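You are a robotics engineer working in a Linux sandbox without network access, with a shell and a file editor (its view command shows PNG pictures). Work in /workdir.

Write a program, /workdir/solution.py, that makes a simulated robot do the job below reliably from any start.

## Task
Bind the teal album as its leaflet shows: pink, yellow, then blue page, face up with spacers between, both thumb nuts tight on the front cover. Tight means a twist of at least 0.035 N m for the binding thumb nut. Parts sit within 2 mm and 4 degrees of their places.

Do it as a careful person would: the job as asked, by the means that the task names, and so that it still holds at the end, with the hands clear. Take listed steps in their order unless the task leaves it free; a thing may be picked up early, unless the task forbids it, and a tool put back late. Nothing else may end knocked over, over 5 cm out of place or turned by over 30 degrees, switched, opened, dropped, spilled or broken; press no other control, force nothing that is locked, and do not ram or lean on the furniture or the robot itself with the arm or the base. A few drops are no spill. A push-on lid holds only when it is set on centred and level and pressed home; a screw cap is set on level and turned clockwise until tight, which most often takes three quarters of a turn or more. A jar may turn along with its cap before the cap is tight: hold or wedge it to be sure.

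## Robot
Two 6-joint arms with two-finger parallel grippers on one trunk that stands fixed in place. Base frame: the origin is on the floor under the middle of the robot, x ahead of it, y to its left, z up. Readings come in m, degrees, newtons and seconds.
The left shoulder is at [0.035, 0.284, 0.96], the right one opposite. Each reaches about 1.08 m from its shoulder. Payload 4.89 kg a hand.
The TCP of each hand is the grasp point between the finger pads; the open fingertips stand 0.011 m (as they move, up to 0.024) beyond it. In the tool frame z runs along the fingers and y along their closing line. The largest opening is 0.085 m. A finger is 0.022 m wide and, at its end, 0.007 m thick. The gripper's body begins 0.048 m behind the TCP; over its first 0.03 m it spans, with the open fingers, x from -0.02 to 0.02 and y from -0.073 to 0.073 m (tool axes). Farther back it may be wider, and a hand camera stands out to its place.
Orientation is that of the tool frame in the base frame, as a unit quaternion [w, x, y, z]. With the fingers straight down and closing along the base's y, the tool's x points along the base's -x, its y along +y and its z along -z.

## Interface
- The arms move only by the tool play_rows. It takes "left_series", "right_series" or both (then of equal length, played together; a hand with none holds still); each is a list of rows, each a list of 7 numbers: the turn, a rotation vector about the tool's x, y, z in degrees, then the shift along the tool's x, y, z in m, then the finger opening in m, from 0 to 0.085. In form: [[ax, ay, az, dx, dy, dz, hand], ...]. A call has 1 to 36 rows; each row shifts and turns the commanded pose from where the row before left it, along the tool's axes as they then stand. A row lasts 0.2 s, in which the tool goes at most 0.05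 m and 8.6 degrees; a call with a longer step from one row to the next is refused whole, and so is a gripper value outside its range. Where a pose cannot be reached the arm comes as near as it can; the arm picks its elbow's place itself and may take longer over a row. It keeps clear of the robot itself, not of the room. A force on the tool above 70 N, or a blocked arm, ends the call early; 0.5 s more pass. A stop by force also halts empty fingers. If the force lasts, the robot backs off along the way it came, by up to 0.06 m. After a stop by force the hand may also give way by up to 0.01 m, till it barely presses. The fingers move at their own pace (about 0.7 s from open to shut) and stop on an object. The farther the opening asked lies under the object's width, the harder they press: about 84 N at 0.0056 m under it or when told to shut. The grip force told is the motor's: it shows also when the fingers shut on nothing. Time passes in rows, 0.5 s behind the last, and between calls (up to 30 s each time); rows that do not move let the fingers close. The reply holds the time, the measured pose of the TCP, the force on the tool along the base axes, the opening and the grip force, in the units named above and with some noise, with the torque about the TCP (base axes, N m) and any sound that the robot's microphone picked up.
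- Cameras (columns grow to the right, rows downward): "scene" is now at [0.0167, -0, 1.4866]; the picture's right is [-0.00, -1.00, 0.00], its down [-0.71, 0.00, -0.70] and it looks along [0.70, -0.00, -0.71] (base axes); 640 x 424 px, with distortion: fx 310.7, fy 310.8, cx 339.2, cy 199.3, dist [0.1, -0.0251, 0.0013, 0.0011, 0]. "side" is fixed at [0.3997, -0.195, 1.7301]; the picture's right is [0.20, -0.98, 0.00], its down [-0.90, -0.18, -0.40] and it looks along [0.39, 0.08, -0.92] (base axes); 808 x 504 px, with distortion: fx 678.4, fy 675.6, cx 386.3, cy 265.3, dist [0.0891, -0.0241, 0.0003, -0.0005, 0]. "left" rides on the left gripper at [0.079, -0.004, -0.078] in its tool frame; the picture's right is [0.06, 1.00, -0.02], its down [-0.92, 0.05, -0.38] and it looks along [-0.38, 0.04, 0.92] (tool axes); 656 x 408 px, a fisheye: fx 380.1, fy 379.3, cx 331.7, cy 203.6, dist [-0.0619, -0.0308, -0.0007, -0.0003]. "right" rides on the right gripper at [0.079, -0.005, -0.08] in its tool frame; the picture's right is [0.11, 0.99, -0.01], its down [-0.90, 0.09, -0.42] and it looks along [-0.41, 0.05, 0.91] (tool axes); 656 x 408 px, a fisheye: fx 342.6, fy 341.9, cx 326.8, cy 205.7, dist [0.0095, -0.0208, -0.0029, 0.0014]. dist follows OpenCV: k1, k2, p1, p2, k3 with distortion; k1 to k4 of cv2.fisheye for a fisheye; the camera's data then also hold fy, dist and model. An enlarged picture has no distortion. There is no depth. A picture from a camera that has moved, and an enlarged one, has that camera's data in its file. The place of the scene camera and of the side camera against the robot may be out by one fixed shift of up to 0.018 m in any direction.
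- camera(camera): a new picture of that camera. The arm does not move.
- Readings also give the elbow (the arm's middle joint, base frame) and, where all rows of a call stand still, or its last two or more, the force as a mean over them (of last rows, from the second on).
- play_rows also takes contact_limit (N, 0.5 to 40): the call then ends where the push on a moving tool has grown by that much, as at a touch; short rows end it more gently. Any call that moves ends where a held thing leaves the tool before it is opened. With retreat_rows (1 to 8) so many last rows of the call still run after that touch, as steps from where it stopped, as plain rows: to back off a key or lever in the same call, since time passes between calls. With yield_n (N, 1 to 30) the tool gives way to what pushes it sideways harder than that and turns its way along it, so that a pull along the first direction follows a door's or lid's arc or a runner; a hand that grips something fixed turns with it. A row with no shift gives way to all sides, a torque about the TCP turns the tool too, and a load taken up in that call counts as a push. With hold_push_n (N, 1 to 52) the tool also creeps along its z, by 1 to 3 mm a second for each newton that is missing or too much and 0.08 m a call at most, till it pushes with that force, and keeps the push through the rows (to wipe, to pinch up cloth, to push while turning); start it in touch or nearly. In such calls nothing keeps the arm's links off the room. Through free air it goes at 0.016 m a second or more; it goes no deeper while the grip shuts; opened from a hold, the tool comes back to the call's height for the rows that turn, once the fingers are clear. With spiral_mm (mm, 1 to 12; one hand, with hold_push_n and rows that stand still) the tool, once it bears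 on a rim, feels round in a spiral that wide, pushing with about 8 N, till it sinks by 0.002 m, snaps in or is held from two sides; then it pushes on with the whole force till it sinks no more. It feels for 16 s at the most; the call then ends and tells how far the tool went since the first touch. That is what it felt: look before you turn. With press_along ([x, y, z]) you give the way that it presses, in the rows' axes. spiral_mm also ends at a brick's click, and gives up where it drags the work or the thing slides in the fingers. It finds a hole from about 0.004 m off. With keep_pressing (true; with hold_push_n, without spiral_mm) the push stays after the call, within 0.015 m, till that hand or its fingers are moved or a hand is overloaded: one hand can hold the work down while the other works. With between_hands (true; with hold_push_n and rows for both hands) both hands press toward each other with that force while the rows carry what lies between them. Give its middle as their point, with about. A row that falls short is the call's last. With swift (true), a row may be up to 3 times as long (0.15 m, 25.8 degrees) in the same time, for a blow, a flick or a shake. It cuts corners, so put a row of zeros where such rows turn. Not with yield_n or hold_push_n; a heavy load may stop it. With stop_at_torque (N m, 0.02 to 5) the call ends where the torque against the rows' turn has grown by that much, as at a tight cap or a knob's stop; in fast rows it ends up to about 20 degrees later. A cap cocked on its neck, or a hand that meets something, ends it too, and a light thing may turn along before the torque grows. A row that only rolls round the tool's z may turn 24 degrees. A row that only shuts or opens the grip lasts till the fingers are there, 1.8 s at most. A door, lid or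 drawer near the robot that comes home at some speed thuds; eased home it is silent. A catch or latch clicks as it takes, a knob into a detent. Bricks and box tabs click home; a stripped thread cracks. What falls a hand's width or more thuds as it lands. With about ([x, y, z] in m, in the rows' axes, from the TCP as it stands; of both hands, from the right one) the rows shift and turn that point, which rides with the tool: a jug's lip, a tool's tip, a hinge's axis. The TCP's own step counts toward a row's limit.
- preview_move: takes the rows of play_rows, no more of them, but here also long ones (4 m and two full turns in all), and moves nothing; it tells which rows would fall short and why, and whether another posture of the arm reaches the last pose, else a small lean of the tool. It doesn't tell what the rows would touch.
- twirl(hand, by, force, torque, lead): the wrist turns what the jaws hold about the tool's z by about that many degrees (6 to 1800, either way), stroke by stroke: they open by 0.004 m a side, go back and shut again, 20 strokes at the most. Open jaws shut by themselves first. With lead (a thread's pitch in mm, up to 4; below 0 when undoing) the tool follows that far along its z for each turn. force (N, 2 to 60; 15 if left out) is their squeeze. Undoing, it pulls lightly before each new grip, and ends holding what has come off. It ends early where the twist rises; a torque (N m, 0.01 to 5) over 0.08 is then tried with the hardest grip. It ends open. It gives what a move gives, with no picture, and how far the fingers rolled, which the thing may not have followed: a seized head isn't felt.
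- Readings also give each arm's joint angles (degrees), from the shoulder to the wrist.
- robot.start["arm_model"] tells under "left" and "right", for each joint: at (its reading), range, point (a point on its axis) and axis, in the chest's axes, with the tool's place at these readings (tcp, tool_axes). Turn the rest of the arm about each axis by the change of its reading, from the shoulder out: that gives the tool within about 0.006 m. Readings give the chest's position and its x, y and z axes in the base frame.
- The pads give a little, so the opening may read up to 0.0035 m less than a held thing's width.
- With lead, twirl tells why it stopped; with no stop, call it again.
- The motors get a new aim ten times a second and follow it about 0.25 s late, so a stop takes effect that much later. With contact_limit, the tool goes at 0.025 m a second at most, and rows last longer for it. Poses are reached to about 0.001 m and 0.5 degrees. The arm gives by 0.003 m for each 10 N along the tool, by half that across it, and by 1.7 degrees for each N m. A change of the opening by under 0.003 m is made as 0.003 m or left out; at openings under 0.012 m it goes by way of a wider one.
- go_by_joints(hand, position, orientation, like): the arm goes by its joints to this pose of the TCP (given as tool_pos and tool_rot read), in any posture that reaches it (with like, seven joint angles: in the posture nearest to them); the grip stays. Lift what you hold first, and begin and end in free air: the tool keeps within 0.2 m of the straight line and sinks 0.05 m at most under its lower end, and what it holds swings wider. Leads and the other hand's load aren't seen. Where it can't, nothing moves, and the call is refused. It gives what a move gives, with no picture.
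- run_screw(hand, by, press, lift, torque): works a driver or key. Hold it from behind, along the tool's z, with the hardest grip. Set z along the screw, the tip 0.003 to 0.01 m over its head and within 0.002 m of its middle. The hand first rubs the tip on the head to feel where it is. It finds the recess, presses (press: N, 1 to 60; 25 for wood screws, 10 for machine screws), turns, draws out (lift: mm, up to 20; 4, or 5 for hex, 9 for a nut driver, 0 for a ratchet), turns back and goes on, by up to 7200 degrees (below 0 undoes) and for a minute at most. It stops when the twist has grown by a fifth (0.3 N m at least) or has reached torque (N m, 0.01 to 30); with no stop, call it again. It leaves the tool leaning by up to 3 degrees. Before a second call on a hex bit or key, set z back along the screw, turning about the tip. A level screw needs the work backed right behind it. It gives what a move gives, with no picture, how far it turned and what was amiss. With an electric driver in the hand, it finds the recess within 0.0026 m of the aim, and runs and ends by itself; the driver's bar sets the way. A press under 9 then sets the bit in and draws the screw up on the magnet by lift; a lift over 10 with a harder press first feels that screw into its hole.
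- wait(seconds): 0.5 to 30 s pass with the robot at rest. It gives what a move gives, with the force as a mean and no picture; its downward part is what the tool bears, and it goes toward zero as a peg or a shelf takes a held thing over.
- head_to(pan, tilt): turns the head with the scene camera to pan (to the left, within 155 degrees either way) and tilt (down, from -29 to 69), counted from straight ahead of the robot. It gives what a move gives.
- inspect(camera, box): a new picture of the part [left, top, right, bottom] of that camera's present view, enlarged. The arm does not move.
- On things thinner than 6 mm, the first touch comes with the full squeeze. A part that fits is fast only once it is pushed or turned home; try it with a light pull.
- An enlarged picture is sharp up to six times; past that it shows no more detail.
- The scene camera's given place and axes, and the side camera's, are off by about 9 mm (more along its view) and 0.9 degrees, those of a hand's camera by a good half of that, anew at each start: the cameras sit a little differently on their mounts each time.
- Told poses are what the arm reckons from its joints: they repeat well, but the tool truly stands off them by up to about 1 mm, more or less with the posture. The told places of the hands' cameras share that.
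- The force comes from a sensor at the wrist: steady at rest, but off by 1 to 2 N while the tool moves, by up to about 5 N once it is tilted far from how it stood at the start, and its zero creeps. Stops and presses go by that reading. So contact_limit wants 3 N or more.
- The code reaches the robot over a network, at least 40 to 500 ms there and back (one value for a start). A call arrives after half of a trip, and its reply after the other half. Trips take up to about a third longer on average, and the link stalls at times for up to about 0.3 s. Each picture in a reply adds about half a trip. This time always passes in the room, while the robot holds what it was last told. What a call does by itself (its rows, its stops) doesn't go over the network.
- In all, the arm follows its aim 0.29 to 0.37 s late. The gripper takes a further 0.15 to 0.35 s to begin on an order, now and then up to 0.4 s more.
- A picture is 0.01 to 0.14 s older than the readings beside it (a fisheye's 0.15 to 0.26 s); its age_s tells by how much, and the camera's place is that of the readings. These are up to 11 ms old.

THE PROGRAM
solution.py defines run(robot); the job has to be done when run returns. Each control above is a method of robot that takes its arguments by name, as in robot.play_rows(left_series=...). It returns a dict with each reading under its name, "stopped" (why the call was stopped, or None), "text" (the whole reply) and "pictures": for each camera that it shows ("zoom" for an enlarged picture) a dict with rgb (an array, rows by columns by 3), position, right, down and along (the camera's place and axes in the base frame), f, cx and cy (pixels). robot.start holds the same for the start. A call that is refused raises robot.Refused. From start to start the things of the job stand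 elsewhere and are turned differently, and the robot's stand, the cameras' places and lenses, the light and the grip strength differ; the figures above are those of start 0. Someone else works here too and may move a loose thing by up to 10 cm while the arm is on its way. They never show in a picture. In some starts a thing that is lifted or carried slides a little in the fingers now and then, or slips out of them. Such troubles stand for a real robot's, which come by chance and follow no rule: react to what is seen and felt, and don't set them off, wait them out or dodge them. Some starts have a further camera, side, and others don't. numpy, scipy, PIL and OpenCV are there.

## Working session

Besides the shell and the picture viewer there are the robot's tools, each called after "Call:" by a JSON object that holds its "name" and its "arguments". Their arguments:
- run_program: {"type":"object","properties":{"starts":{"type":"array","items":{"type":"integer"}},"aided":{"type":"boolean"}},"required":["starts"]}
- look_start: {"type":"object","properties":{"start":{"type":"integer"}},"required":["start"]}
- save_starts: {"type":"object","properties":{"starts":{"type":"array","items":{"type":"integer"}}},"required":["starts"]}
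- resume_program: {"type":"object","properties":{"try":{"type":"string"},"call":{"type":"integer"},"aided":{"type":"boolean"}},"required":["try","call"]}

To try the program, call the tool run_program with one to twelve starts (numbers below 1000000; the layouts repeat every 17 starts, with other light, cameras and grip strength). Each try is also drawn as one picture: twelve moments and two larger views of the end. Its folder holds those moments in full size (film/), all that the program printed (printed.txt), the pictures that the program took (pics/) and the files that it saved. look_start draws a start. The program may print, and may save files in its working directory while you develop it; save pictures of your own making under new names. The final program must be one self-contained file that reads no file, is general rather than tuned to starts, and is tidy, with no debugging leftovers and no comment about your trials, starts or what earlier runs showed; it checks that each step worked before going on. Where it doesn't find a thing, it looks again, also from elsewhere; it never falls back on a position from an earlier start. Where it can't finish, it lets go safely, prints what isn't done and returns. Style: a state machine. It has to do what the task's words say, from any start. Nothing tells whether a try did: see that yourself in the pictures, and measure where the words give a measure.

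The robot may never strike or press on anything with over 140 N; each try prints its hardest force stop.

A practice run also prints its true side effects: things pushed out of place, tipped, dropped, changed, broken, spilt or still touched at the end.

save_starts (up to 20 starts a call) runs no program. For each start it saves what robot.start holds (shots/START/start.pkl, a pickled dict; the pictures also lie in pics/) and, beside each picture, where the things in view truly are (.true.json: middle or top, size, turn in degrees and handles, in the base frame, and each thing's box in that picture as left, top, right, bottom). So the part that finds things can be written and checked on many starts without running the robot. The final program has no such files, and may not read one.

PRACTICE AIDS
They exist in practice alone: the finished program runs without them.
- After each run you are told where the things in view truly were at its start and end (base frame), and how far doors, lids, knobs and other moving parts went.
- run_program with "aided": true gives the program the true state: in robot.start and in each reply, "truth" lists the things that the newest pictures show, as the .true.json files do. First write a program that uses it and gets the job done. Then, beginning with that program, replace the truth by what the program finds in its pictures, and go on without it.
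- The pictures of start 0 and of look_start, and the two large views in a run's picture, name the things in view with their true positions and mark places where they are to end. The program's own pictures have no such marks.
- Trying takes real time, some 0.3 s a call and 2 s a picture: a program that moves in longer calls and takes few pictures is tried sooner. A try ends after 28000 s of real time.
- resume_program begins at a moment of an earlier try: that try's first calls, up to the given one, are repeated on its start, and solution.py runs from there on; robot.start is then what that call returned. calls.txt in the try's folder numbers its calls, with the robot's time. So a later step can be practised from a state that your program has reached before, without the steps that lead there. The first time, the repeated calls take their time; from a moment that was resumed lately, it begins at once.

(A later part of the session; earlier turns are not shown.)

```bash
cd /workdir && sed -n 420,630p src/80_job.py; cat src/50_arm.py
```

```text
                             or arm.rub(above.p, radius, 0.004))
            print('rub', radius, round(arm.force[2] - unloaded,1))
            if arm.force[2] - unloaded < 2.5 and not self.pushed_up():
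                return
        raise Setback("it is caught on the posts")

    def thread(self):
        """Work the part over both tips and past the shoulders below the threads, and seat it."""
        arm, bench, shape = self.arm, self.bench, self.shape
        self.expect_free(arm.settle(hover_pose(bench, shape, self.seat, self.hold), -0.006 * UP))
        unloaded = arm.force[2]
        self.work_past(bench.tip_height, unloaded)
        self.work_past(bench.tip_height - bench.kit.thread_length, unloaded)
        if arm.feel(-UP, (arm.aim @ self.hold).p[2] - self.seat.p[2] - 0.0005, 0.0022, limit=5):
            gap = (arm.pose @ self.hold).p[2] - self.seat.p[2]
            if gap > 0.003:
                raise Setback(f"it stuck {1000 * gap:.0f} mm above its seat")
            self.back_off(0.0012)
        self.let_go()
        self.rise_over_posts()
        return State.VERIFY

    def mount(self):
        """Feel the height of the tip with the nut's underside, then work the nut over it."""
        arm, shape = self.arm, self.shape
        self.hold = Pose(swing(self.hold.R[:, 2], -UP) @ self.hold.R, self.hold.p)
        hover = hover_pose(self.bench, shape, self.seat, self.hold)
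        self.expect_free(arm.move(hover @ Pose(None, (0, 0.005, 0)), step=0.012, rest=2))
        if not arm.feel(-UP, HOVER + 0.005, 0.0008, limit=3):
            raise Setback("the post was not felt")
        tip = (arm.pose @ self.hold).p[2] - shape.thickness
        self.back_off(HOVER)
        self.expect_free(arm.settle(hover, -0.006 * UP))
        self.work_past(tip, arm.force[2])
        arm.feel(-UP, 0.006, 0.0008)
        print('mount', round(1e3*((arm.pose @ self.hold).p[2] - shape.thickness - tip),1), 'tip', round(1e3*(tip - self.bench.tip_height),1))
        if (arm.pose @ self.hold).p[2] - shape.thickness > tip - 0.002:
            raise Setback("it did not go over the tip")
        self.press_share, self.strokes = 1, 0
        return State.SCREW

    def regrip(self):
        """Come down round a nut that is on its post but not yet tight."""
        arm, bench = self.arm, self.bench
        place = self.seat.at_height(turning_height(self.shape, self.seat)).p
        poses = [arm.with_roll(place, -UP, roll) for roll in (-120, -60, 0, 60)]
        pose = next((pose for pose in poses if bench.admits(arm, pose)), None)
        if pose is None:
            raise Setback("it is out of reach")
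        arm.opening = self.held_width + RELEASE
        self.travel(pose.shifted(UP * APPROACH))
        self.expect_free(arm.settle(pose.shifted(UP * 0.018), -0.006 * UP) or arm.feel(-UP, 0.018, 0.0012))
        self.press_share, self.strokes = 1, 0
        return State.SCREW

    def bear_down(self, share):
        """Close on the nut and press on it with a share of the grip's force, so that the album does not
        turn along. Returns the shift of the aim."""
        arm = self.arm
        self.hold = None
        if arm.opening:
            self.close_on(2 * self.shape.high[0])
        push = arm.pressing(self.press_share * min(12, share * arm.squeeze))
        self.expect_free(arm.move(arm.aim.shifted(push), rest=2))
        return push

    def ease_off(self, push, axis=(0, 0, 0)):
        """Stop pressing and open round the nut, whose axis passes through this point of the tool.

        Returns whether the pads have held; if they slid down the nut, the next press is lighter."""
        arm = self.arm
        height = turning_height(self.shape, self.seat)
        held = arm.pose.p[2] > height - 0.0028
        if arm.aim.p[2] < arm.pose.p[2] - 0.001:
            self.expect_free(arm.move(arm.aim.shifted(push * (arm.pose.p - arm.aim.p)[2] / push[2])))
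        over_nut = Pose(arm.aim.R, arm.pose(axis)).at_height(height)
        self.let_go()
        self.expect_free(arm.move(over_nut))
        if not held:
            self.press_share *= 0.7
        return held

    def wind_back(self):
        self.expect_free(self.arm.spin(self.bench.roll_range(self.arm, self.arm.aim)[0], 23))
        self.arm.reconcile()

    def screw(self):
        """Run the nut down by one stroke, more slowly as it nears the cover."""
        arm, axis = self.arm, (self.hold or Pose()).p
        self.strokes += 1
        if self.strokes > self.MAX_STROKES:
            raise Setback("it does not come tight")
        end = self.bench.roll_range(arm, arm.aim)[1]
        push = self.bear_down(0.28)
        z0, f0, r0 = arm.pose.p[2], arm.force, arm.roll(arm.pose)
        resisted = arm.spin(end, 8.4 if self.strokes < 7 else 3, arm.aim(axis), stop_at_torque=SEATING_TWIST)
        print('twist', 'roll %.0f %.0f' % (r0, arm.roll(arm.pose)), 'sunk %.1f' % ((z0 - arm.pose.p[2]) * 1e3), f0, arm.force, arm.torque[2], arm.squeeze)
        held = self.ease_off(push, axis)
        self.wind_back()
        return State.TIGHTEN if resisted or not held else State.SCREW

    def tighten(self):
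        """Turn the nut on in small steps until the wrist steadily reads a twist well over the one asked for."""
        arm, twists = self.arm, [0] * 8
        zero = np.mean([arm.twist_after(0) for _ in range(5)])
        push = self.bear_down(0.2)
        while not self.tight and len(twists) < 24:
            twists.append(arm.twist_after(1.5 if twists[-1] < 2 * TIGHT else 0) - zero)
            self.tight = np.mean(twists[-3:]) > 2 * TIGHT or np.mean(twists[-8:]) > 1.4 * TIGHT
        print('twists', round(zero, 3), np.round(twists[8:], 2))
        self.tight = self.ease_off(push) and self.tight
        if not self.tight:
            self.wind_back()
            return State.SCREW
        self.rise_over_posts()
        return State.VERIFY

    def locate_album(self, view):
        """Follow small moves of the album by its posts or, once it is on, by the front cover."""
        bench = self.bench
        if FRONT in bench.fitted:
            top = bench.stack()[-1]
            seen = fit_edges([view], top.shape.outline, top.pose, (0.01, 6, 0.005, 1e-5), (0.009, 0.005, 0.002, 0.001))
            found = edge_support(view, top.shape.outline, seen)[0] > 0.6 and seen.levelled().at_height(bench.album.p[2])
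        else:
            found = find_posts(view, bench.kit, bench.album, 0.012)
        bench.album = found or bench.album
        return bool(found)

    def verify(self):
        """See that the part sits in its place on the stack."""
        bench, shape = self.bench, self.shape
        located = False
        for aside in (0, 45, -45):
            view = self.look_at(bench.stack([shape.kind])[-1].pose((0.04, 0, 0)), 0.22, 0.09, [self.arm], aside,
                                slant=34 if shape.kind == NUT else 14)
            if not (view and self.locate_album(view)):
                continue
            located, self.seat = True, bench.seat(shape.kind)
            if shape.kind == NUT:
                gap = nut_gap(view, shape, self.seat)
                print('gap', gap)
                done = gap is not None
                if done and not (self.tight and gap < 0.003):
                    self.setbacks, self.tight = self.setbacks + 1, False
                    return State.REGRIP
            else:
                done = lies_at(view, Part(shape, self.seat))
            if done:
                bench.fitted.append(shape.kind)
                self.part, self.seat, self.setbacks, self.failed_grasps, self.tight = None, None, 0, [], False
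                return State.CHOOSE
        if not located:
            return State.RELOCATE
        self.seat = None
        raise Setback("it is not seen on its seat")

    # -- trouble and ending

    def relocate(self):
        """Find the album again from farther off, looking past whatever is held."""
        arm, bench = self.arm, self.bench
        self.setbacks += 1
        for aside in (0, 40, -40):
            view = self.look_at(bench.stack()[0].middle, 0.4, 0.19, [arm], aside, raised=33)
            for guess in album_guesses(view, bench.stack(), 0.19) if view else ():
                album = find_posts(arm.look(guess(bench.kit.tips), 0.02), bench.kit, guess, 0.012)
                if album or FRONT in bench.fitted:
                    bench.album = (album or guess).at_height(bench.album.p[2])
                    return State.ALIGN if self.hold else State.VERIFY
        raise Setback("the album is nowhere to be seen")

    def recover(self):
        """Get clear, and go on from what the hand holds."""
        arm = self.arm
        if self.bench is None:
            return State.ORIENT
        if arm is None:
            return State.CHOOSE
        arm.play([], rest=3)
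        if self.hold and arm.width < 0.5 * self.held_width:
            self.part = Part(self.shape, arm.pose @ self.hold)
            self.hold = None
        if not self.hold and not arm.opening:
            self.let_go()
        self.rise_over_posts()
        return State.ALIGN if self.hold else State.VERIFY if self.seat else State.CHOOSE

    def finish(self):
        self.use(None)
        print("The album is bound and both thumb nuts are tight.")
        return State.END

    def give_up(self):
        """Lay down whatever is held and take the hand away."""
        print("Not done:", ", ".join(self.remaining) or "taking the hands clear")
        if self.bench and self.recover() is State.ALIGN:
            self.set_down()
        self.use(None)
        return State.END


def run(robot):
    Job(robot).run()


# ---------------------------------------------------------------- arms

def fingertip_reach(width):
    """How far the fingertips stand beyond the TCP at this opening."""
    return float(np.interp(width, [0, 0.017, 0.03, 0.045, 0.06, 0.085],
                           [0.0238, 0.0238, 0.0231, 0.0213, 0.0186, 0.0107]))


def fingertips(opening, reach):
    """Points all over the ends of both fingers, in the tool frame."""
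    return np.array([(x, side * (opening / 2 + y), reach) for x in np.linspace(-0.011, 0.011, 7)
                     for y in (0, 0.0035, 0.007) for side in (1, -1)])


def finger_hulls(width):
    """Convex point sets in the tool frame that enclose the fingers and their links."""
    tip, inner = fingertip_reach(width), width / 2
    pad = box_corners((-0.012, inner - 0.001, tip - 0.04), (0.012, inner + 0.009, tip + 0.001))
    back = np.vstack([box_corners((-0.009, inner, tip - 0.04), (0.009, inner + 0.015, tip - 0.017)),
                      box_corners((-0.015, inner, tip - 0.06), (0.015, inner + 0.024, tip - 0.036))])
    links = np.vstack([box_corners((-0.021, inner + 0.001, tip - 0.06), (0.021, inner + 0.034, tip - 0.037)),
                       box_corners((-0.021, 0.003, -0.085), (0.021, 0.07, -0.07))])
    return [hull * (1, side, 1) for hull in (pad, back, links) for side in (1, -1)]


class Arm:
    """One arm with its gripper and hand camera."""

    def __init__(self, robot, side):
        self.robot, self.side = robot, side
        self._read(robot.start)
        self.aim = self.pose
        self.opening = min(self.width, MAX_OPENING)
        self.lens = View(robot.start["pictures"].get(side) or robot.camera(camera=side)["pictures"][side])
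        self._mounts = [self.pose.inverse() @ self.lens.told]
        self.camera_told = self._mounts[0]
        self.forget_calibration()
        self._measure_links(robot.start["arm_model"][side], robot.start["chest position"])

    def forget_calibration(self):
        self.camera_error, self.colour_cast, self.calibrated = Pose(), np.ones(3), False

    def _measure_links(self, model, chest):
        pan, shoulder, _, elbow, wrist, bend, _ = np.array(model["point"]) + chest
        across, along = unit(model["axis"][1]), np.array(model["tool_axes"][2])
        tcp = np.array(model["tcp"]) + chest
        self.base = pan
        self.hand_length = (tcp - bend) @ along
        centre = tcp - self.hand_length * along
        self.side_offset = (centre - pan) @ across
        self.wrist_length = norm(centre - bend)
        self.upper_arm = norm(np.cross(elbow - shoulder, across))
        self.forearm = norm(np.cross(wrist - elbow, across))
        self.roll_limit = model["range"][6][1] - 3

    def _read(self, reply):
        w, x, y, z = reply[self.side + "_tool_rot"]
        self.pose = Pose(Rotation.from_quat([x, y, z, w]).as_matrix(), reply[self.side + "_tool_pos"])
        self.width = reply[self.side + "_gripper_width"]
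        self.force = np.array(reply.get(self.side + "_mean force") or reply[self.side + "_ft_force"])
        self.torque = np.array(reply[self.side + "_wrist_torque"])
        self.squeeze = reply[self.side + "_grip_force"]
        self.reply = reply

    @property
    def camera(self):
        """The hand camera in the tool frame."""
        return self.camera_told @ self.camera_error

    # -- reach

    def _wrist(self, p, along):
        """The wrist's centre, the axis of its bend and the forearm's end for a tool at p."""
        centre = p - self.hand_length * along
        out = centre - self.base
        lean = np.degrees(np.arcsin(np.clip(self.side_offset / norm(out[:2]), -1, 1)))
        across = level(bearing(out) - lean + 90)
        bend = unit(np.cross(along, across))
        return centre, bend, centre - self.wrist_length * bend - self.side_offset * across

    def roll(self, pose):
        """The last joint's angle at this pose, counted about the tool's z."""
        _, bend, _ = self._wrist(pose.p, pose.R[:, 2])
        return -bearing(pose.R.T @ -bend)

    def with_roll(self, p, along, roll):
        _, bend, _ = self._wrist(p, along)
        return Pose(np.column_stack([-bend, np.cross(along, -bend), along]) @ turn(UP, roll), p)

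    def reaches(self, pose):
        _, _, end = self._wrist(pose.p, pose.R[:, 2])
        out = end - self.base
        return (norm(out[:2]) > 0.17 and 0.22 < norm(out) < self.upper_arm + self.forearm - 0.006
                and abs(self.roll(pose)) < self.roll_limit)

    def drawn_in(self, pose):
        """The pose, moved toward the shoulder if it lies beyond the arm's length."""
        _, _, end = self._wrist(pose.p, pose.R[:, 2])
        excess = norm(end - self.base) - (self.upper_arm + self.forearm - 0.006)
        return pose.shifted(-level(bearing(end - self.base)) * max(0, 1.15 * excess))

    def body(self, pose):
        """Spheres (centres, radii) round the hand, its camera and the wrist."""
        centre, bend, end = self._wrist(pose.p, pose.R[:, 2])
        hand = pose([self.camera_told.p + (0.004, 0, -0.012), (0, 0.04, -0.05), (0, -0.04, -0.05), (0, 0, -0.12)])
        wrist = [centre, centre - self.wrist_length * bend, end]
        return np.vstack([hand, wrist]), np.array([0.032, 0.025, 0.025, 0.045, 0.065, 0.065, 0.07])

    # -- motion

    def play(self, poses, rest=0, **options):
        """Run through these poses, a row each. Returns why the arm stopped early, or None."""
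        poses = list(poses) + [None] * rest
        for first in range(0, len(poses), MAX_ROWS):
            rows, last = [], self.aim
            for pose in poses[first:first + MAX_ROWS]:
                # The controller rounds each row, so what is cut off is carried into the next one.
                step = last.inverse() @ (pose or last)
                spin, shift = Rotation.from_matrix(step.R).as_rotvec(degrees=True).round(2), step.p.round(4)
                rows.append([*spin.tolist(), *shift.tolist(), float(self.opening)])
                last = last @ Pose.from_vector([*np.radians(spin), *shift])
            self._read(self.robot.play_rows(**{self.side + "_series": rows}, **options))
            stopped = self.reply["stopped"]
            if stopped or norm(self.pose.p - last.p) > 0.005 + GIVE * norm(self.force):
                self._resume_from(self.aim, last)
                return stopped or "fell short"
            self.aim = last
        return None

    def reconcile(self):
        """In free air, draw the reckoned aim toward the measured pose."""
        miss = Rotation.from_matrix(self.pose.R @ self.aim.R.T).as_rotvec()
        self.aim = Pose(Rotation.from_rotvec(0.25 * miss).as_matrix() @ self.aim.R, (self.aim.p + self.pose.p) / 2)

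    def _resume_from(self, start, end):
        """After an early stop the commanded pose lies on the way, as far along as the tool got."""
        way = end.p - start.p
        on_way = start.p + way * ((self.pose.p - start.p) @ way) / max(way @ way, 1e-12)
        straight = start.angle_to(end) < 0.3 and norm(on_way - self.pose.p) < 0.002
        self.aim = Pose(end.R, on_way) if straight else self.pose

    def path(self, start, end, step=0.04):
        """Poses on a straight line, rolling the way round that the last joint allows."""
        a, b = start.R[:, 2], end.R[:, 2]
        roll_a, roll_b = self.roll(start), self.roll(end)
        count = int(max(norm(end.p - start.p) / step, start.angle_to(end) / 8)) + 1
        while True:
            poses = [self.with_roll(start.p + t * (end.p - start.p), unit(a + t * (b - a)),
                                    roll_a + t * (roll_b - roll_a)) for t in np.linspace(0, 1, count + 1)]
            if all(p.angle_to(q) < 8.4 for p, q in zip(poses, poses[1:])):
                return poses[1:]
            count += 1

    def move(self, *targets, step=0.04, rest=0, **options):
        poses, last = [], self.aim
        for target in targets:
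            if norm(target.p - last.p) > 1e-5 or last.angle_to(target) > 1e-3:
                poses += self.path(last, target, step)
                last = target
        return self.play(poses, rest, **options)

    def feel(self, direction, length, row, limit=4):
        """Go straight, in rows of about this length, until a touch."""
        steps = np.linspace(0, length, int(abs(length) / row) + 2)[1:]
        return self.play([self.aim.shifted(direction * s) for s in steps], contact_limit=limit)

    def rub(self, pivot, radius, depth):
        """Sink by `depth` while stroking to and fro through the middle, each time in a new direction."""
        start, poses = self.aim, []
        for k in range(1, 33):
            sway = np.sin(np.pi * k / 2)
            R = turn(UP, 0.6 * sway * (k // 4 % 3 - 1))
            poses.append(Pose(R @ start.R, pivot + R @ (start.p - pivot)).shifted(
                radius * sway * level(68 * (k // 4)) - UP * depth * k / 32))
        return self.play(poses, rest=3)

    def spin(self, roll, row, pivot=None, **options):
        """Turn the hand to this roll about the tool's z, or about a line beside it through `pivot`."""
        axis = self.aim if pivot is None else Pose(self.aim.R, pivot)
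        by = roll - self.roll(self.aim)
        angles = np.linspace(0, by, int(abs(by) / row) + 2)[1:]
        return self.play([axis @ Pose(turn(UP, a)) @ axis.inverse() @ self.aim for a in angles], **options)

    def twist_after(self, degrees):
        """Roll on by this much and read the twist about the vertical."""
        self.play([self.aim @ Pose(turn(UP, degrees))])
        return self.torque[2]

    def pressing(self, force):
        """The shift of the aim that makes a propped hand press straight down; the arm splays as it gives."""
        return (0.0005 + force * GIVE) * (0.17 * level(bearing(self.base - self.aim.p)) - UP)

    def settle(self, target, way_in):
        """Come to a pose through free air in two straight stages, each correcting the one before."""
        for share in (1, 0.5, 0):
            stopped = self.move(target.shifted(-share * way_in), step=0.015, rest=1 if share else 3)
            if stopped:
                return stopped
            self.reconcile()
        return None

    def set_opening(self, opening):
        self.opening = float(np.clip(opening, 0, MAX_OPENING))
        self.play([], rest=4)

    # -- looking

    def snap(self, box):
        picture = self.robot.inspect(camera=self.side, box=[int(v) for v in box])["pictures"]["zoom"]
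        if not self.calibrated:
            self._mounts.append(self.pose.inverse() @ View(picture).told)
            self.camera_told = Pose(Rotation.from_matrix([m.R for m in self._mounts]).mean().as_matrix(),
                                    np.median([m.p for m in self._mounts], 0))
        return View(picture, self)

    def look(self, points, margin=0.0):
        """An enlarged picture that takes in these points, with a margin in metres round them."""
        local = (self.pose @ self.camera).inverse()(np.reshape(points, (-1, 3)))
        depth = np.maximum(local[:, 2:], 0.02)
        flat = np.clip(np.vstack([(local[:, :2] + s * margin) / depth for s in (-1, 1)]), -1.1, 1.1)
        low, high = flat.min(0), flat.max(0)
        middle, half = (low + high) / 2, (high - low).max() / 2
        # The enlargement is always square, so a flat box through its middle asks for all of it.
        ends = self.lens.pixels(np.array([[middle[0] - half, middle[1], 1], [middle[0] + half, middle[1], 1]]))
        left, right = np.clip(ends[:, 0], [0, 24], self.lens.size[0] - np.array([24, 0]))
        row = np.clip(ends[:, 1].mean(), 12, self.lens.size[1] - 12)
        return self.snap([left, row - 12, max(right + 1, left + 24), row + 12])

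    def viewpoint(self, target, distance, heading, slant=15, side_slant=0, raised=5, aside=0):
        """The tool pose at which the camera sees the target from this bearing, slant and distance,
        `raised` degrees above the middle of its picture and `aside` degrees to the right."""
        sight = self.camera.R @ turn((1, 0, 0), raised) @ turn((0, 1, 0), aside) @ UP
        R = pointing_down(heading) @ turn((1, 0, 0), side_slant) @ turn((0, 1, 0), -slant) @ swing(sight, UP)
        return Pose(R, target - R @ (self.camera.p + distance * sight))
```

```bash
cd /workdir && cat src/28_kit.py src/30_detect.py
```

```text
# ---------------------------------------------------------------- the kit

class Shape:
    """One kind of part. Its frame lies on its top face, midway between its holes, with z up,
    y through both holes and x away from the album's spine. `grips` lists the bearings in that
    frame along which the jaws can close on its handle, with the handle's width there."""

    def __init__(self, kind, thickness, low, high, outline, holes, hole_radius, handle, grips, knob=None):
        self.kind, self.thickness = kind, thickness
        self.low, self.high = np.array(low), np.array(high)
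        self.outline, self.knob = outline, knob
        self.holes, self.hole_radius = np.array(holes, float), hole_radius
        self.rims = [Edges.circle(hole, hole_radius, hole=True) for hole in self.holes]
        self.edges = sum(self.rims, outline)
        self.handle, self.grips = np.array(handle, float), grips
        self.handle_height = self.handle[2] or thickness
        self.middle = np.append((self.low + self.high) / 2, 0)
        self.corners = box_corners((*low, -thickness), (*high, 0))


class Kit:
    """The proportions of the album's parts, at the size that the cover is measured to have."""

    def __init__(self, cover_length):
        mm = self.mm = cover_length / 132
        self.pitch, self.post_height, self.thread_length, self.tip_radius = np.array([56, 50, 9, 1.52]) * mm
        holes = np.array([(0, -28, 0), (0, 28, 0)]) * mm
        self.tips = holes + self.post_height * UP
        knob = np.array([58, 0, 8]) * mm

        def sheet(kind, length, width, thickness, knob_edges, grips):
            low, high = np.array([-10, -width / 2]) * mm, np.array([length - 10, width / 2]) * mm
            return Shape(kind, thickness * mm, low, high, Edges.rectangle(low[0], high[0], width * mm), holes,
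                         3 * mm, knob, [(a, w * mm) for a, w in grips], knob_edges)

        def block(length, width):
            return Edges.rectangle(knob[0] - length / 2 * mm, knob[0] + length / 2 * mm, width * mm, knob[2])

        hexagon = Edges.polygon(knob + 15.8 * mm * np.array([level(a) for a in range(0, 360, 60)]))
        any_way = range(0, 180, 10)
        shapes = [
            sheet(PINK, 127, 94, 2, Edges.circle(knob, 13.8 * mm), [(a, 27.6) for a in any_way]),
            sheet(YELLOW, 127, 94, 2, hexagon, [(a, 27.4) for a in (30, 90, 150)]),
            sheet(BLUE, 127, 94, 2, block(24, 24), [(0, 24), (90, 24)]),
            sheet(FRONT, 132, 100, 3, block(52, 26), [(0, 52), (90, 26)]),
            sheet(BACK, 132, 100, 3, None, []),
            Shape(SPACER, 8 * mm, (-9 * mm, -47 * mm), (9 * mm, 47 * mm),
                  Edges.rectangle(-9 * mm, 9 * mm, 94 * mm, spacing=0.0015), holes, 3 * mm, (0, 0, 0), [(0, 18 * mm)]),
            Shape(NUT, 11 * mm, (-8 * mm, -8 * mm), (8 * mm, 8 * mm), Edges.circle(np.zeros(3), 7.9 * mm, 47),
                  [(0, 0, 0)], 2.6 * mm, (0, 0, 0), [(a, 16 * mm) for a in any_way]),
        ]
        self.shapes = {shape.kind: shape for shape in shapes}

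    def __getitem__(self, kind):
        return self.shapes[kind]


class Part:
    """A part as last seen."""

    def __init__(self, shape, pose, score=1.0):
        self.shape, self.pose, self.score = shape, pose, score

    @property
    def kind(self):
        return self.shape.kind

    @property
    def middle(self):
        return self.pose(self.shape.middle)

    @property
    def toppled(self):
        return self.pose.tilt > 75

    def is_same(self, other):
        return other is not None and self.kind == other.kind and norm((self.middle - other.middle)[:2]) < 0.011

    def settled(self):
        """The part, taken to lie level if it nearly does."""
        if self.pose.tilt > 2.5:
            return self
        pose = self.pose.levelled()
        return Part(self.shape, pose.shifted(self.middle - pose(self.shape.middle)), self.score)


# ---------------------------------------------------------------- finding parts

def edge_field(plan):
    """Strength (0 to 1) and doubled direction of the colour edges in a plan, thin light lines left out."""
    size = 2 * int(0.0014 / plan.step) + 1
    colours = cv2.morphologyEx(plan.rgb, cv2.MORPH_OPEN, np.ones((size, size), np.uint8))
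    colours = cv2.GaussianBlur(np.sqrt(colours + 8), (0, 0), 0.7)
    dx, dy = (cv2.Sobel(colours, cv2.CV_32F, *order) / 8 for order in ((1, 0), (0, 1)))
    doubled = np.dstack([(dx * dx - dy * dy).sum(-1), (2 * dx * dy).sum(-1)])
    power = np.maximum(norm(doubled), 1e-9)
    strength = np.clip((np.sqrt(power) - 0.12) / 0.25, 0, 1) * ndimage.binary_erosion(plan.clear, iterations=3)
    return (doubled * (strength / power)[..., None]).astype(np.float32)


def find_rectangles(plan, sizes, least):
    """Rectangles of these (length, width) sizes in a plan, as (score, size, level frame), best first."""
    field = edge_field(plan)
    side = int(2 * norm(plan.half)) + 1
    found = []
    for angle in np.arange(0, 90, 2.5):
        warp = cv2.getRotationMatrix2D(plan.half.astype(float).tolist(), angle, 1)
        warp[:, 2] += side // 2 - plan.half
        along = cv2.warpAffine(field @ level(2 * angle)[:2].astype(np.float32), warp, (side, side))
        upright = cv2.dilate(np.maximum(along, 0) ** 2, np.ones((1, 3), np.uint8))
        lying = cv2.dilate(np.minimum(along, 0) ** 2, np.ones((3, 1), np.uint8))
        for size, quarter in itertools.product(sizes, (0, 1)):
            a, b = np.round(np.roll(size, quarter) / plan.step / 2).astype(int)
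            ends, flanks = cv2.blur(upright, (3, 2 * b + 1)), cv2.blur(lying, (2 * a + 1, 3))
            sides = [np.roll(ends, a, 1), np.roll(ends, -a, 1), np.roll(flanks, b, 0), np.roll(flanks, -b, 0)]
            score = sum(sides) / 4
            if score.max() < least:
                continue
            peaks = np.argwhere((score > least) & (score == cv2.dilate(score, np.ones((15, 15), np.uint8))))
            for row, column in peaks:
                place = plan.points(cv2.invertAffineTransform(warp) @ (column, row, 1))
                found.append((score[row, column], size, Pose(plan.frame.R @ turn(UP, angle + 90 * quarter), place)))
    best = []
    for entry in sorted(found, key=lambda f: -f[0]):
        if all(norm(entry[2].p - other[2].p) > 0.012 for other in best):
            best.append(entry)
    return best


def face_colour(view, pose):
    """The colour of a part's face between its holes, freed of the camera's colour cast."""
    spots = np.array([[(x, y, 0) for x in (-0.003, 0, 0.003)] for y in np.linspace(-0.04, 0.04, 17)])
    colours, seen = view.sample(pose(spots))
    return np.median(colours[seen], 0) / view.cast if seen.any() else np.zeros(3)


def sheet_kind(colour):
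    """Which sheet has this colour. Both covers answer FRONT."""
    hue, saturation, value = colorsys.rgb_to_hsv(*colour)
    for kind, (low, high) in HUES.items():
        if low <= 360 * hue < high and saturation > 0.25:
            return kind
    return PINK if value > 110 and colour[0] + colour[2] > 1.95 * colour[1] else None


def is_brown(colour):
    red, green, blue = colour
    return red > 1.05 * blue and red > green > 0.9 * blue and green < 170


def part_support(views, shape, pose):
    """How well outline and holes are borne out by the views: 0 to 1."""
    scores = []
    for edges in (shape.outline, sum(shape.rims[1:], shape.rims[0])):
        support, seen = np.array([edge_support(view, edges, pose) for view in views]).T
        scores.append((support * seen).sum() / max(seen.sum(), 0.3 * len(views)))
    return float(np.sqrt(np.prod(scores)))


def distinct(parts):
    """The best part of each group that lies at one place."""
    kept = []
    for part in sorted(parts, key=lambda p: -p.score):
        if not any(map(part.is_same, kept)):
            kept.append(part)
    return kept


def sheet_outlines(view, kit, around, radius):
    """Kind and pose, either way round, of whatever has a sheet's outline and colour."""
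    plan = Plan(view, Pose(None, around), radius, 0.001)
    size = (kit[FRONT].high - kit[FRONT].low + kit[PINK].high - kit[PINK].low) / 2
    for _, _, frame in find_rectangles(plan, [size], 0.55)[:10]:
        for centred in (frame, frame @ HALF_TURN):
            kind = sheet_kind(face_colour(view, centred @ Pose(None, -kit[PINK].middle)))
            if kind:
                shape = kit[kind]
                pose = fit_edges([view], shape.outline, centred @ Pose(None, -shape.middle), (2, 3, 0.003, 0.004))
                if edge_support(view, shape.outline, pose)[0] > 0.5:
                    yield kind, pose


def leaning_outlines(view, shape):
    """Kind and pose, at any height and lean, of whatever is a four-cornered patch of this sheet's colour."""
    colours = cv2.medianBlur((view.rgb / view.cast).astype(np.float32), 5)
    hue, saturation, _ = cv2.split(cv2.cvtColor(colours, cv2.COLOR_RGB2HSV))
    corners = shape.corners[[1, 3, 7, 5]]
    low, high = HUES[shape.kind]
    for least in (0.12, 0.25, 0.4, 0.55):
        patches = ndimage.binary_fill_holes((low <= hue) & (hue < high) & (saturation > least))
        for contour in blobs(ndimage.binary_opening(patches, iterations=4), 3000):
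            hull = cv2.convexHull(contour)
            quad = cv2.approxPolyDP(hull, 0.03 * cv2.arcLength(hull, True), True)[:, 0]
            for first in range(4) if len(quad) == 4 else ():
                seen = (np.roll(quad, first, 0) - view.centre) / view.focal
                _, spins, shifts, errors = cv2.solvePnPGeneric(corners, seen, np.eye(3), None, flags=cv2.SOLVEPNP_IPPE)
                for spin, shift, error in zip(spins, shifts, errors):
                    pose = view.pose @ Pose.from_vector(np.append(spin, shift))
                    if error < 0.015 and pose.tilt < 70:
                        yield shape.kind, fit_edges([view], shape.outline, pose, (10, 3, 0.01, 0.015), (0.005, 0.003, 0.001))


def confirmed_sheets(view, kit, outlines):
    """Those of the outlines that have the holes of a page, or the holes and the plate of the front cover."""
    parts = []
    for kind, pose in outlines:
        part = Part(kit[kind], pose, part_support([view], kit[kind], pose))
        if part.score > 0.55 and (kind != FRONT or edge_support(view, part.shape.knob, pose)[0] > 0.4):
            parts.append(part)
    return distinct(parts)


def find_sheets(view, kit, around, radius):
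    """Pages and front covers that lie at about the height of `around`."""
    return confirmed_sheets(view, kit, sheet_outlines(view, kit, around, radius))


def disc_contrast(plan, radius, hole=False):
    """For each pixel, by how much a disc there is lighter (a hole: darker) than its rim, nearly all round."""
    grey = cv2.GaussianBlur(np.sqrt(plan.rgb.mean(-1) + 8), (0, 0), 1.0)
    pad = int(radius / plan.step) + 5
    padded = cv2.copyMakeBorder(grey, pad, pad, pad, pad, cv2.BORDER_REPLICATE)

    def at(angle, distance):
        x, y = pad + np.round(level(angle)[:2] * distance).astype(int)
        return padded[y:y + grey.shape[0], x:x + grey.shape[1]]

    steps = np.array([at(a, radius / plan.step - 2.5) - at(a, radius / plan.step + 2.5) for a in range(0, 360, 20)])
    return -steps if hole else steps


def best_spots(plan, score, least, count):
    """The places of a score's highest peaks."""
    score = np.where(plan.clear, cv2.GaussianBlur(score, (0, 0), 0.8), 0).astype(np.float32)
    for _ in range(count):
        _, best, _, pixel = cv2.minMaxLoc(score)
        if best < least:
            return
        near = cv2.getRectSubPix(score, (3, 3), pixel)
        (left, right), (above, below) = near[1, ::2], near[::2, 1]
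        nudge = np.array([right - left, below - above]) / (4 * best - 2 * np.array([left + right, above + below]) + 1e-6)
        cv2.circle(score, pixel, 9, 0, -1)
        yield plan.points(pixel + nudge)


def bar_guesses(view, kit, around, radius):
    """Level poses of whatever has about a spacer's outline."""
    plan = Plan(view, Pose(None, around), radius, 0.001)
    sizes = [np.array([94, width]) * kit.mm for width in (14, 18, 22)]
    return [frame @ Pose(turn(UP, 90)) for _, _, frame in find_rectangles(plan, sizes, 0.62)[:25]]


def hole_pair_guesses(view, kit, around, radius):
    """Poses of spacers that would explain two dark spots."""
    plan = Plan(view, Pose(None, around), radius, 0.0007)
    darkness = np.clip(disc_contrast(plan, 0.85 * kit[SPACER].hole_radius, hole=True), -1, 1.5).mean(0)
    guesses = []
    for a, b in itertools.combinations(best_spots(plan, darkness, 0.8, 60), 2):
        excess = norm(b - a) - kit.pitch
        if abs(excess) < 0.25 * kit.pitch:
            sights = np.array([(hole - view.pose.p) / (hole - view.pose.p)[2] for hole in (a, b)])
            effect = sights @ unit(b - a) * (-1, 1)
            rises = -excess * effect / (effect @ effect + 0.002)
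            if np.abs(rises).max() < 0.015:
                a, b = np.array([a, b]) + rises[:, None] * sights
                across = unit(np.cross(b - a, UP))
                guesses.append(Pose(np.column_stack([across, unit(b - a), np.cross(across, unit(b - a))]), (a + b) / 2))
    return guesses


def fit_spacer(view, kit, guess):
    """The spacer at about `guess`; it may lean on something."""
    shape, best = kit[SPACER], None
    for aside, roll in itertools.product((0, -0.004, 0.004), (0, -22, 22)):
        start = guess @ Pose(turn((0, 1, 0), roll), (aside, 0, 0))
        pose = fit_edges([view], shape.edges, start, (8, 3, 0.004, 0.004), (0.003, 0.002, 0.001, 0.0006))
        part = Part(shape, pose, part_support([view], shape, pose))
        if best is None or part.score > best.score + 0.02:
            best = part
        if best.score > 0.9:
            break
    return best


def find_spacers(view, kit, around, radius):
    """Brown bars with two holes. Those with a low score want a closer look."""
    parts = []
    for guess in hole_pair_guesses(view, kit, around, radius) + bar_guesses(view, kit, around, radius):
        colours, _ = view.sample(guess([[(0, y, 0) for y in np.linspace(-0.018, 0.018, 12)]]))
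        plain = np.ptp(colours.mean(-1)) < 0.5 * colours.mean()
        known = any(part.score > 0.9 and norm(part.middle - guess.p) < 0.012 for part in parts)
        if plain and not known and is_brown(face_colour(view, guess)):
            parts.append(fit_spacer(view, kit, guess))
    return distinct(part for part in parts if part.score > 0.5)


def find_nuts(view, kit, around, radius):
    """Upright thumb nuts whose tops are at about the height of `around`."""
    shape = kit[NUT]
    plan = Plan(view, Pose(None, around), radius, 0.0005)
    hole = np.clip(disc_contrast(plan, shape.hole_radius, hole=True), 0, 2).mean(0) / 2
    rim = np.clip(np.abs(disc_contrast(plan, shape.high[0])), 0, 1).mean(0)
    parts = []
    for place in best_spots(plan, hole * rim, 0.35, 12):
        pose = fit_edges([view], shape.edges, Pose(None, place), (0.1, 0.1, 0.002, 0.003), (0.0015, 0.001))
        colours, _ = view.sample(pose([Edges.circle(np.zeros(3), 5 * kit.mm).points]))
        red, green, blue = np.median(colours[0], 0) / view.cast
        plain = np.ptp(np.percentile(colours.mean(-1), (10, 90))) < 0.3 * colours.mean()
        part = Part(shape, pose, part_support([view], shape, pose))
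        if plain and min(red, green) > 0.85 * blue and part.score > 0.75:
            parts.append(part)
    return distinct(parts)


def silhouette(view, points, centre):
    """The outline that a convex body shows from this camera, drawn round `centre` on that level."""
    flat = view.pose.p + (points - view.pose.p) * (centre - view.pose.p)[2] / (points - view.pose.p)[:, 2:] - centre
    hull = flat[ConvexHull(flat[:, :2]).vertices]
    loop = np.vstack([hull, hull[:1]])
    length = np.append(0, np.cumsum(norm(np.diff(loop, axis=0))))
    points = np.column_stack([np.interp(np.linspace(0, length[-1], 56, endpoint=False), length, c) for c in loop.T])
    return Edges(points, unit(np.cross(np.roll(points, -1, 0) - np.roll(points, 1, 0), UP)))


def tip_outline(view, kit, tip):
    """The outline of a post's end, drawn round the tip."""
    rings = [Edges.circle(tip - depth * kit.mm * UP, radius * kit.mm).points
             for depth, radius in ((0, 1.52), (1.5, 2.52), (8.5, 2.52))]
    outline = silhouette(view, np.vstack(rings), tip)
    free = outline.normals @ level(bearing(view.pose.p - tip)) < 0.3
    return Edges(outline.points[free], outline.normals[free])


def is_brass(colours):
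    red, green, blue = np.moveaxis(colours, -1, 0)
    return (red > 1.3 * blue) & (green > 1.15 * blue) & (red > 0.85 * green)


def edge_match(plan, edges):
    """For each pixel, how strongly (0 to 1) the colour changes across these edges when drawn round it."""
    colours = cv2.GaussianBlur(np.sqrt(plan.rgb + 8), (0, 0), 1.2)
    dx, dy = (cv2.Sobel(colours, cv2.CV_32F, *order) / 8 for order in ((1, 0), (0, 1)))
    total = 0
    for (x, y, _), (nx, ny, _) in zip(edges.points / plan.step, edges.normals):
        across, along = norm(dx * nx + dy * ny), norm(dx * ny - dy * nx)
        strength = np.maximum(across - along, 0) / (across + 0.12) * plan.clear
        total = total + cv2.warpAffine(strength, np.array([[1, 0, -x], [0, 1, -y]]), strength.shape[::-1])
    return total / len(edges.points)


def find_tip(view, kit, near, radius):
    """The end of a brass post within `radius` of `near`, at that height, as (score, point) candidates."""
    plan = Plan(view, Pose(None, near), radius + 0.007, 0.00012)
    outline = tip_outline(view, kit, near)
    score = edge_match(plan, outline) + 0.5 * edge_match(plan, Edges.circle(np.zeros(3), kit.tip_radius))
    tips = []
    for place in best_spots(plan, score, 0.68, 3):
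        column, row = np.round(plan.pixels(place)).astype(int)
        if is_brass(view.sample([place + 0.75 * outline.points])[0] / view.cast).mean() > 0.5:
            tips.append((score[row, column], place))
    return tips


def find_posts(view, kit, album, radius=0.007):
    """The album's frame as the tips of both posts show it, or None. Their spacing gives their distance."""
    pairs = [(a[0] + b[0], a[1], b[1])
             for a, b in itertools.product(*(find_tip(view, kit, tip, radius) for tip in album(kit.tips)))
             if abs(norm(b[1] - a[1]) - kit.pitch) < 0.0012]
    if not pairs:
        return None
    _, a, b = max(pairs, key=lambda pair: pair[0])
    between = view.pose.p + ((a + b) / 2 - view.pose.p) * kit.pitch / norm(b - a)
    return Pose(turn(UP, bearing(b - a) - 90), between - kit.post_height * UP)


def fit_toppled_nut(view, shape, near):
    """The nut on its side, with its centre at the height of `near`, whose outline fits best there."""
    rim = shape.outline.points
    body = np.vstack([rim + UP * shape.thickness / 2, rim - UP * shape.thickness / 2])
    plan = Plan(view, Pose(None, near), 0.02, 0.0005)
    turns = [turn(UP, heading) @ turn((0, 1, 0), 90) for heading in range(0, 180, 6)]
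    outlines = [silhouette(view, Pose(R, near)(body), near) for R in turns]
    scores = [edge_match(plan, outline) for outline in outlines]
    best = int(np.argmax([score.max() for score in scores]))
    centre, outline = next(best_spots(plan, scores[best], 0, 1)), outlines[best]
    support = edge_support(view, outline, Pose(None, centre), 0.001, share=0.6)[0]
    brass = is_brass(view.sample([centre + 0.7 * outline.points])[0] / view.cast).mean()
    return Part(shape, Pose(turns[best], centre) @ Pose(None, UP * shape.thickness / 2), np.sqrt(support * brass))


def find_toppled_nuts(view, kit, around, radius):
    """Brass patches of a nut's size that have the outline of one on its side."""
    shape = kit[NUT]
    plan = Plan(view, Pose(None, around + UP * shape.high[0]), radius, 0.001)
    colours = plan.rgb / view.cast
    golden = is_brass(colours) * (colours[..., 1] - colours[..., 2]) / (colours[..., 1] + 10)
    score = cv2.GaussianBlur(golden, (0, 0), 3) - cv2.medianBlur((255 * golden).astype(np.uint8), 31) / 255
    nuts = [fit_toppled_nut(view, shape, place) for place in best_spots(plan, score, 0.25, 3)]
    return distinct(nut for nut in nuts if nut.score > 0.7)


def album_guesses(view, stack, radius):
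    """Frames at which the album may stand, going by the outline and colour of its top sheet."""
    top = [part for part in stack if part.kind != SPACER][-1]
    plan = Plan(view, Pose(None, top.middle), radius, 0.001)
    for _, _, frame in find_rectangles(plan, [top.shape.high - top.shape.low], 0.45)[:8]:
        for centred in sorted((frame, frame @ HALF_TURN), key=top.pose.angle_to):
            pose = centred @ Pose(None, -top.shape.middle)
            if sheet_kind(face_colour(view, pose @ Pose(None, (0.1, 0, 0)))) == (FRONT if top.kind == BACK else top.kind):
                yield pose.at_height(stack[0].pose.p[2])


def find_parts(view, kit, kinds, around, radius):
    """Parts of these kinds that rest at about the height of `around`."""
    parts = []
    for finder, group, height in ((find_sheets, {PINK, YELLOW, BLUE, FRONT}, 2.5), (find_spacers, {SPACER}, 6),
                                  (find_nuts, {NUT}, 11)):
        if group & set(kinds):
            parts += finder(view, kit, around + UP * height * kit.mm, radius)
    return [part for part in parts if part.kind in kinds]


def find_fallen(view, kit, kind, around, radius, rises=(0,)):
    """Parts of one kind, also if they lean on something or lie on their side, this far above `around`."""
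    places = [around + UP * rise for rise in rises]
    parts = [part for place in places for part in find_parts(view, kit, [kind], place, radius)]
    if kit[kind].knob:
        parts += confirmed_sheets(view, kit, leaning_outlines(view, kit[kind]))
    if kind == NUT:
        parts += [nut for place in places for nut in find_toppled_nuts(view, kit, place, radius)
                  if all(angle_between(nut.middle - view.pose.p, part.middle - view.pose.p) > 3 for part in parts)]
    return distinct(part for part in parts if -0.015 < part.middle[2] - around[2] < 0.07)


def refit(views, part, freedom, reaches=(0.004, 0.002, 0.001, 0.0006)):
    """A part's pose, adjusted to new pictures. Its score tells how well the last of them bears it out."""
    pose = fit_edges(views, part.shape.edges, part.pose, freedom, reaches)
    return Part(part.shape, pose, part_support(views[-1:], part.shape, pose))


def lies_at(view, part):
    """Whether the picture shows a part of this kind at this pose."""
    pose = fit_edges([view], part.shape.outline, part.pose, (1, 1, 0.001, 0.001), (0.002, 0.001))
    colour = face_colour(view, pose)
    return (norm(pose.p - part.pose.p) < 0.0025 and pose.angle_to(part.pose) < 4
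            and edge_support(view, part.shape.outline, pose)[0] > 0.55
            and (is_brown(colour) if part.kind == SPACER else sheet_kind(colour) == part.kind))


def nut_gap(view, shape, seat):
    """How far a nut on the post stands above this seat, or None if there is none. Wants a slanting view."""
    guesses = [Part(shape, seat.shifted(UP * gap)) for gap in np.arange(0, 0.009, 0.002)]
    nut = max((refit([view], guess, (0.1, 0.1, 0.001, 0.002), (0.002, 0.001, 0.0005)) for guess in guesses),
              key=lambda part: part.score)
    sight = nut.pose.p - view.pose.p
    on_post = view.pose.p + sight * ((seat.p - view.pose.p)[:2] @ sight[:2]) / (sight[:2] @ sight[:2])
    return on_post[2] - seat.p[2] if nut.score > 0.7 else None
```

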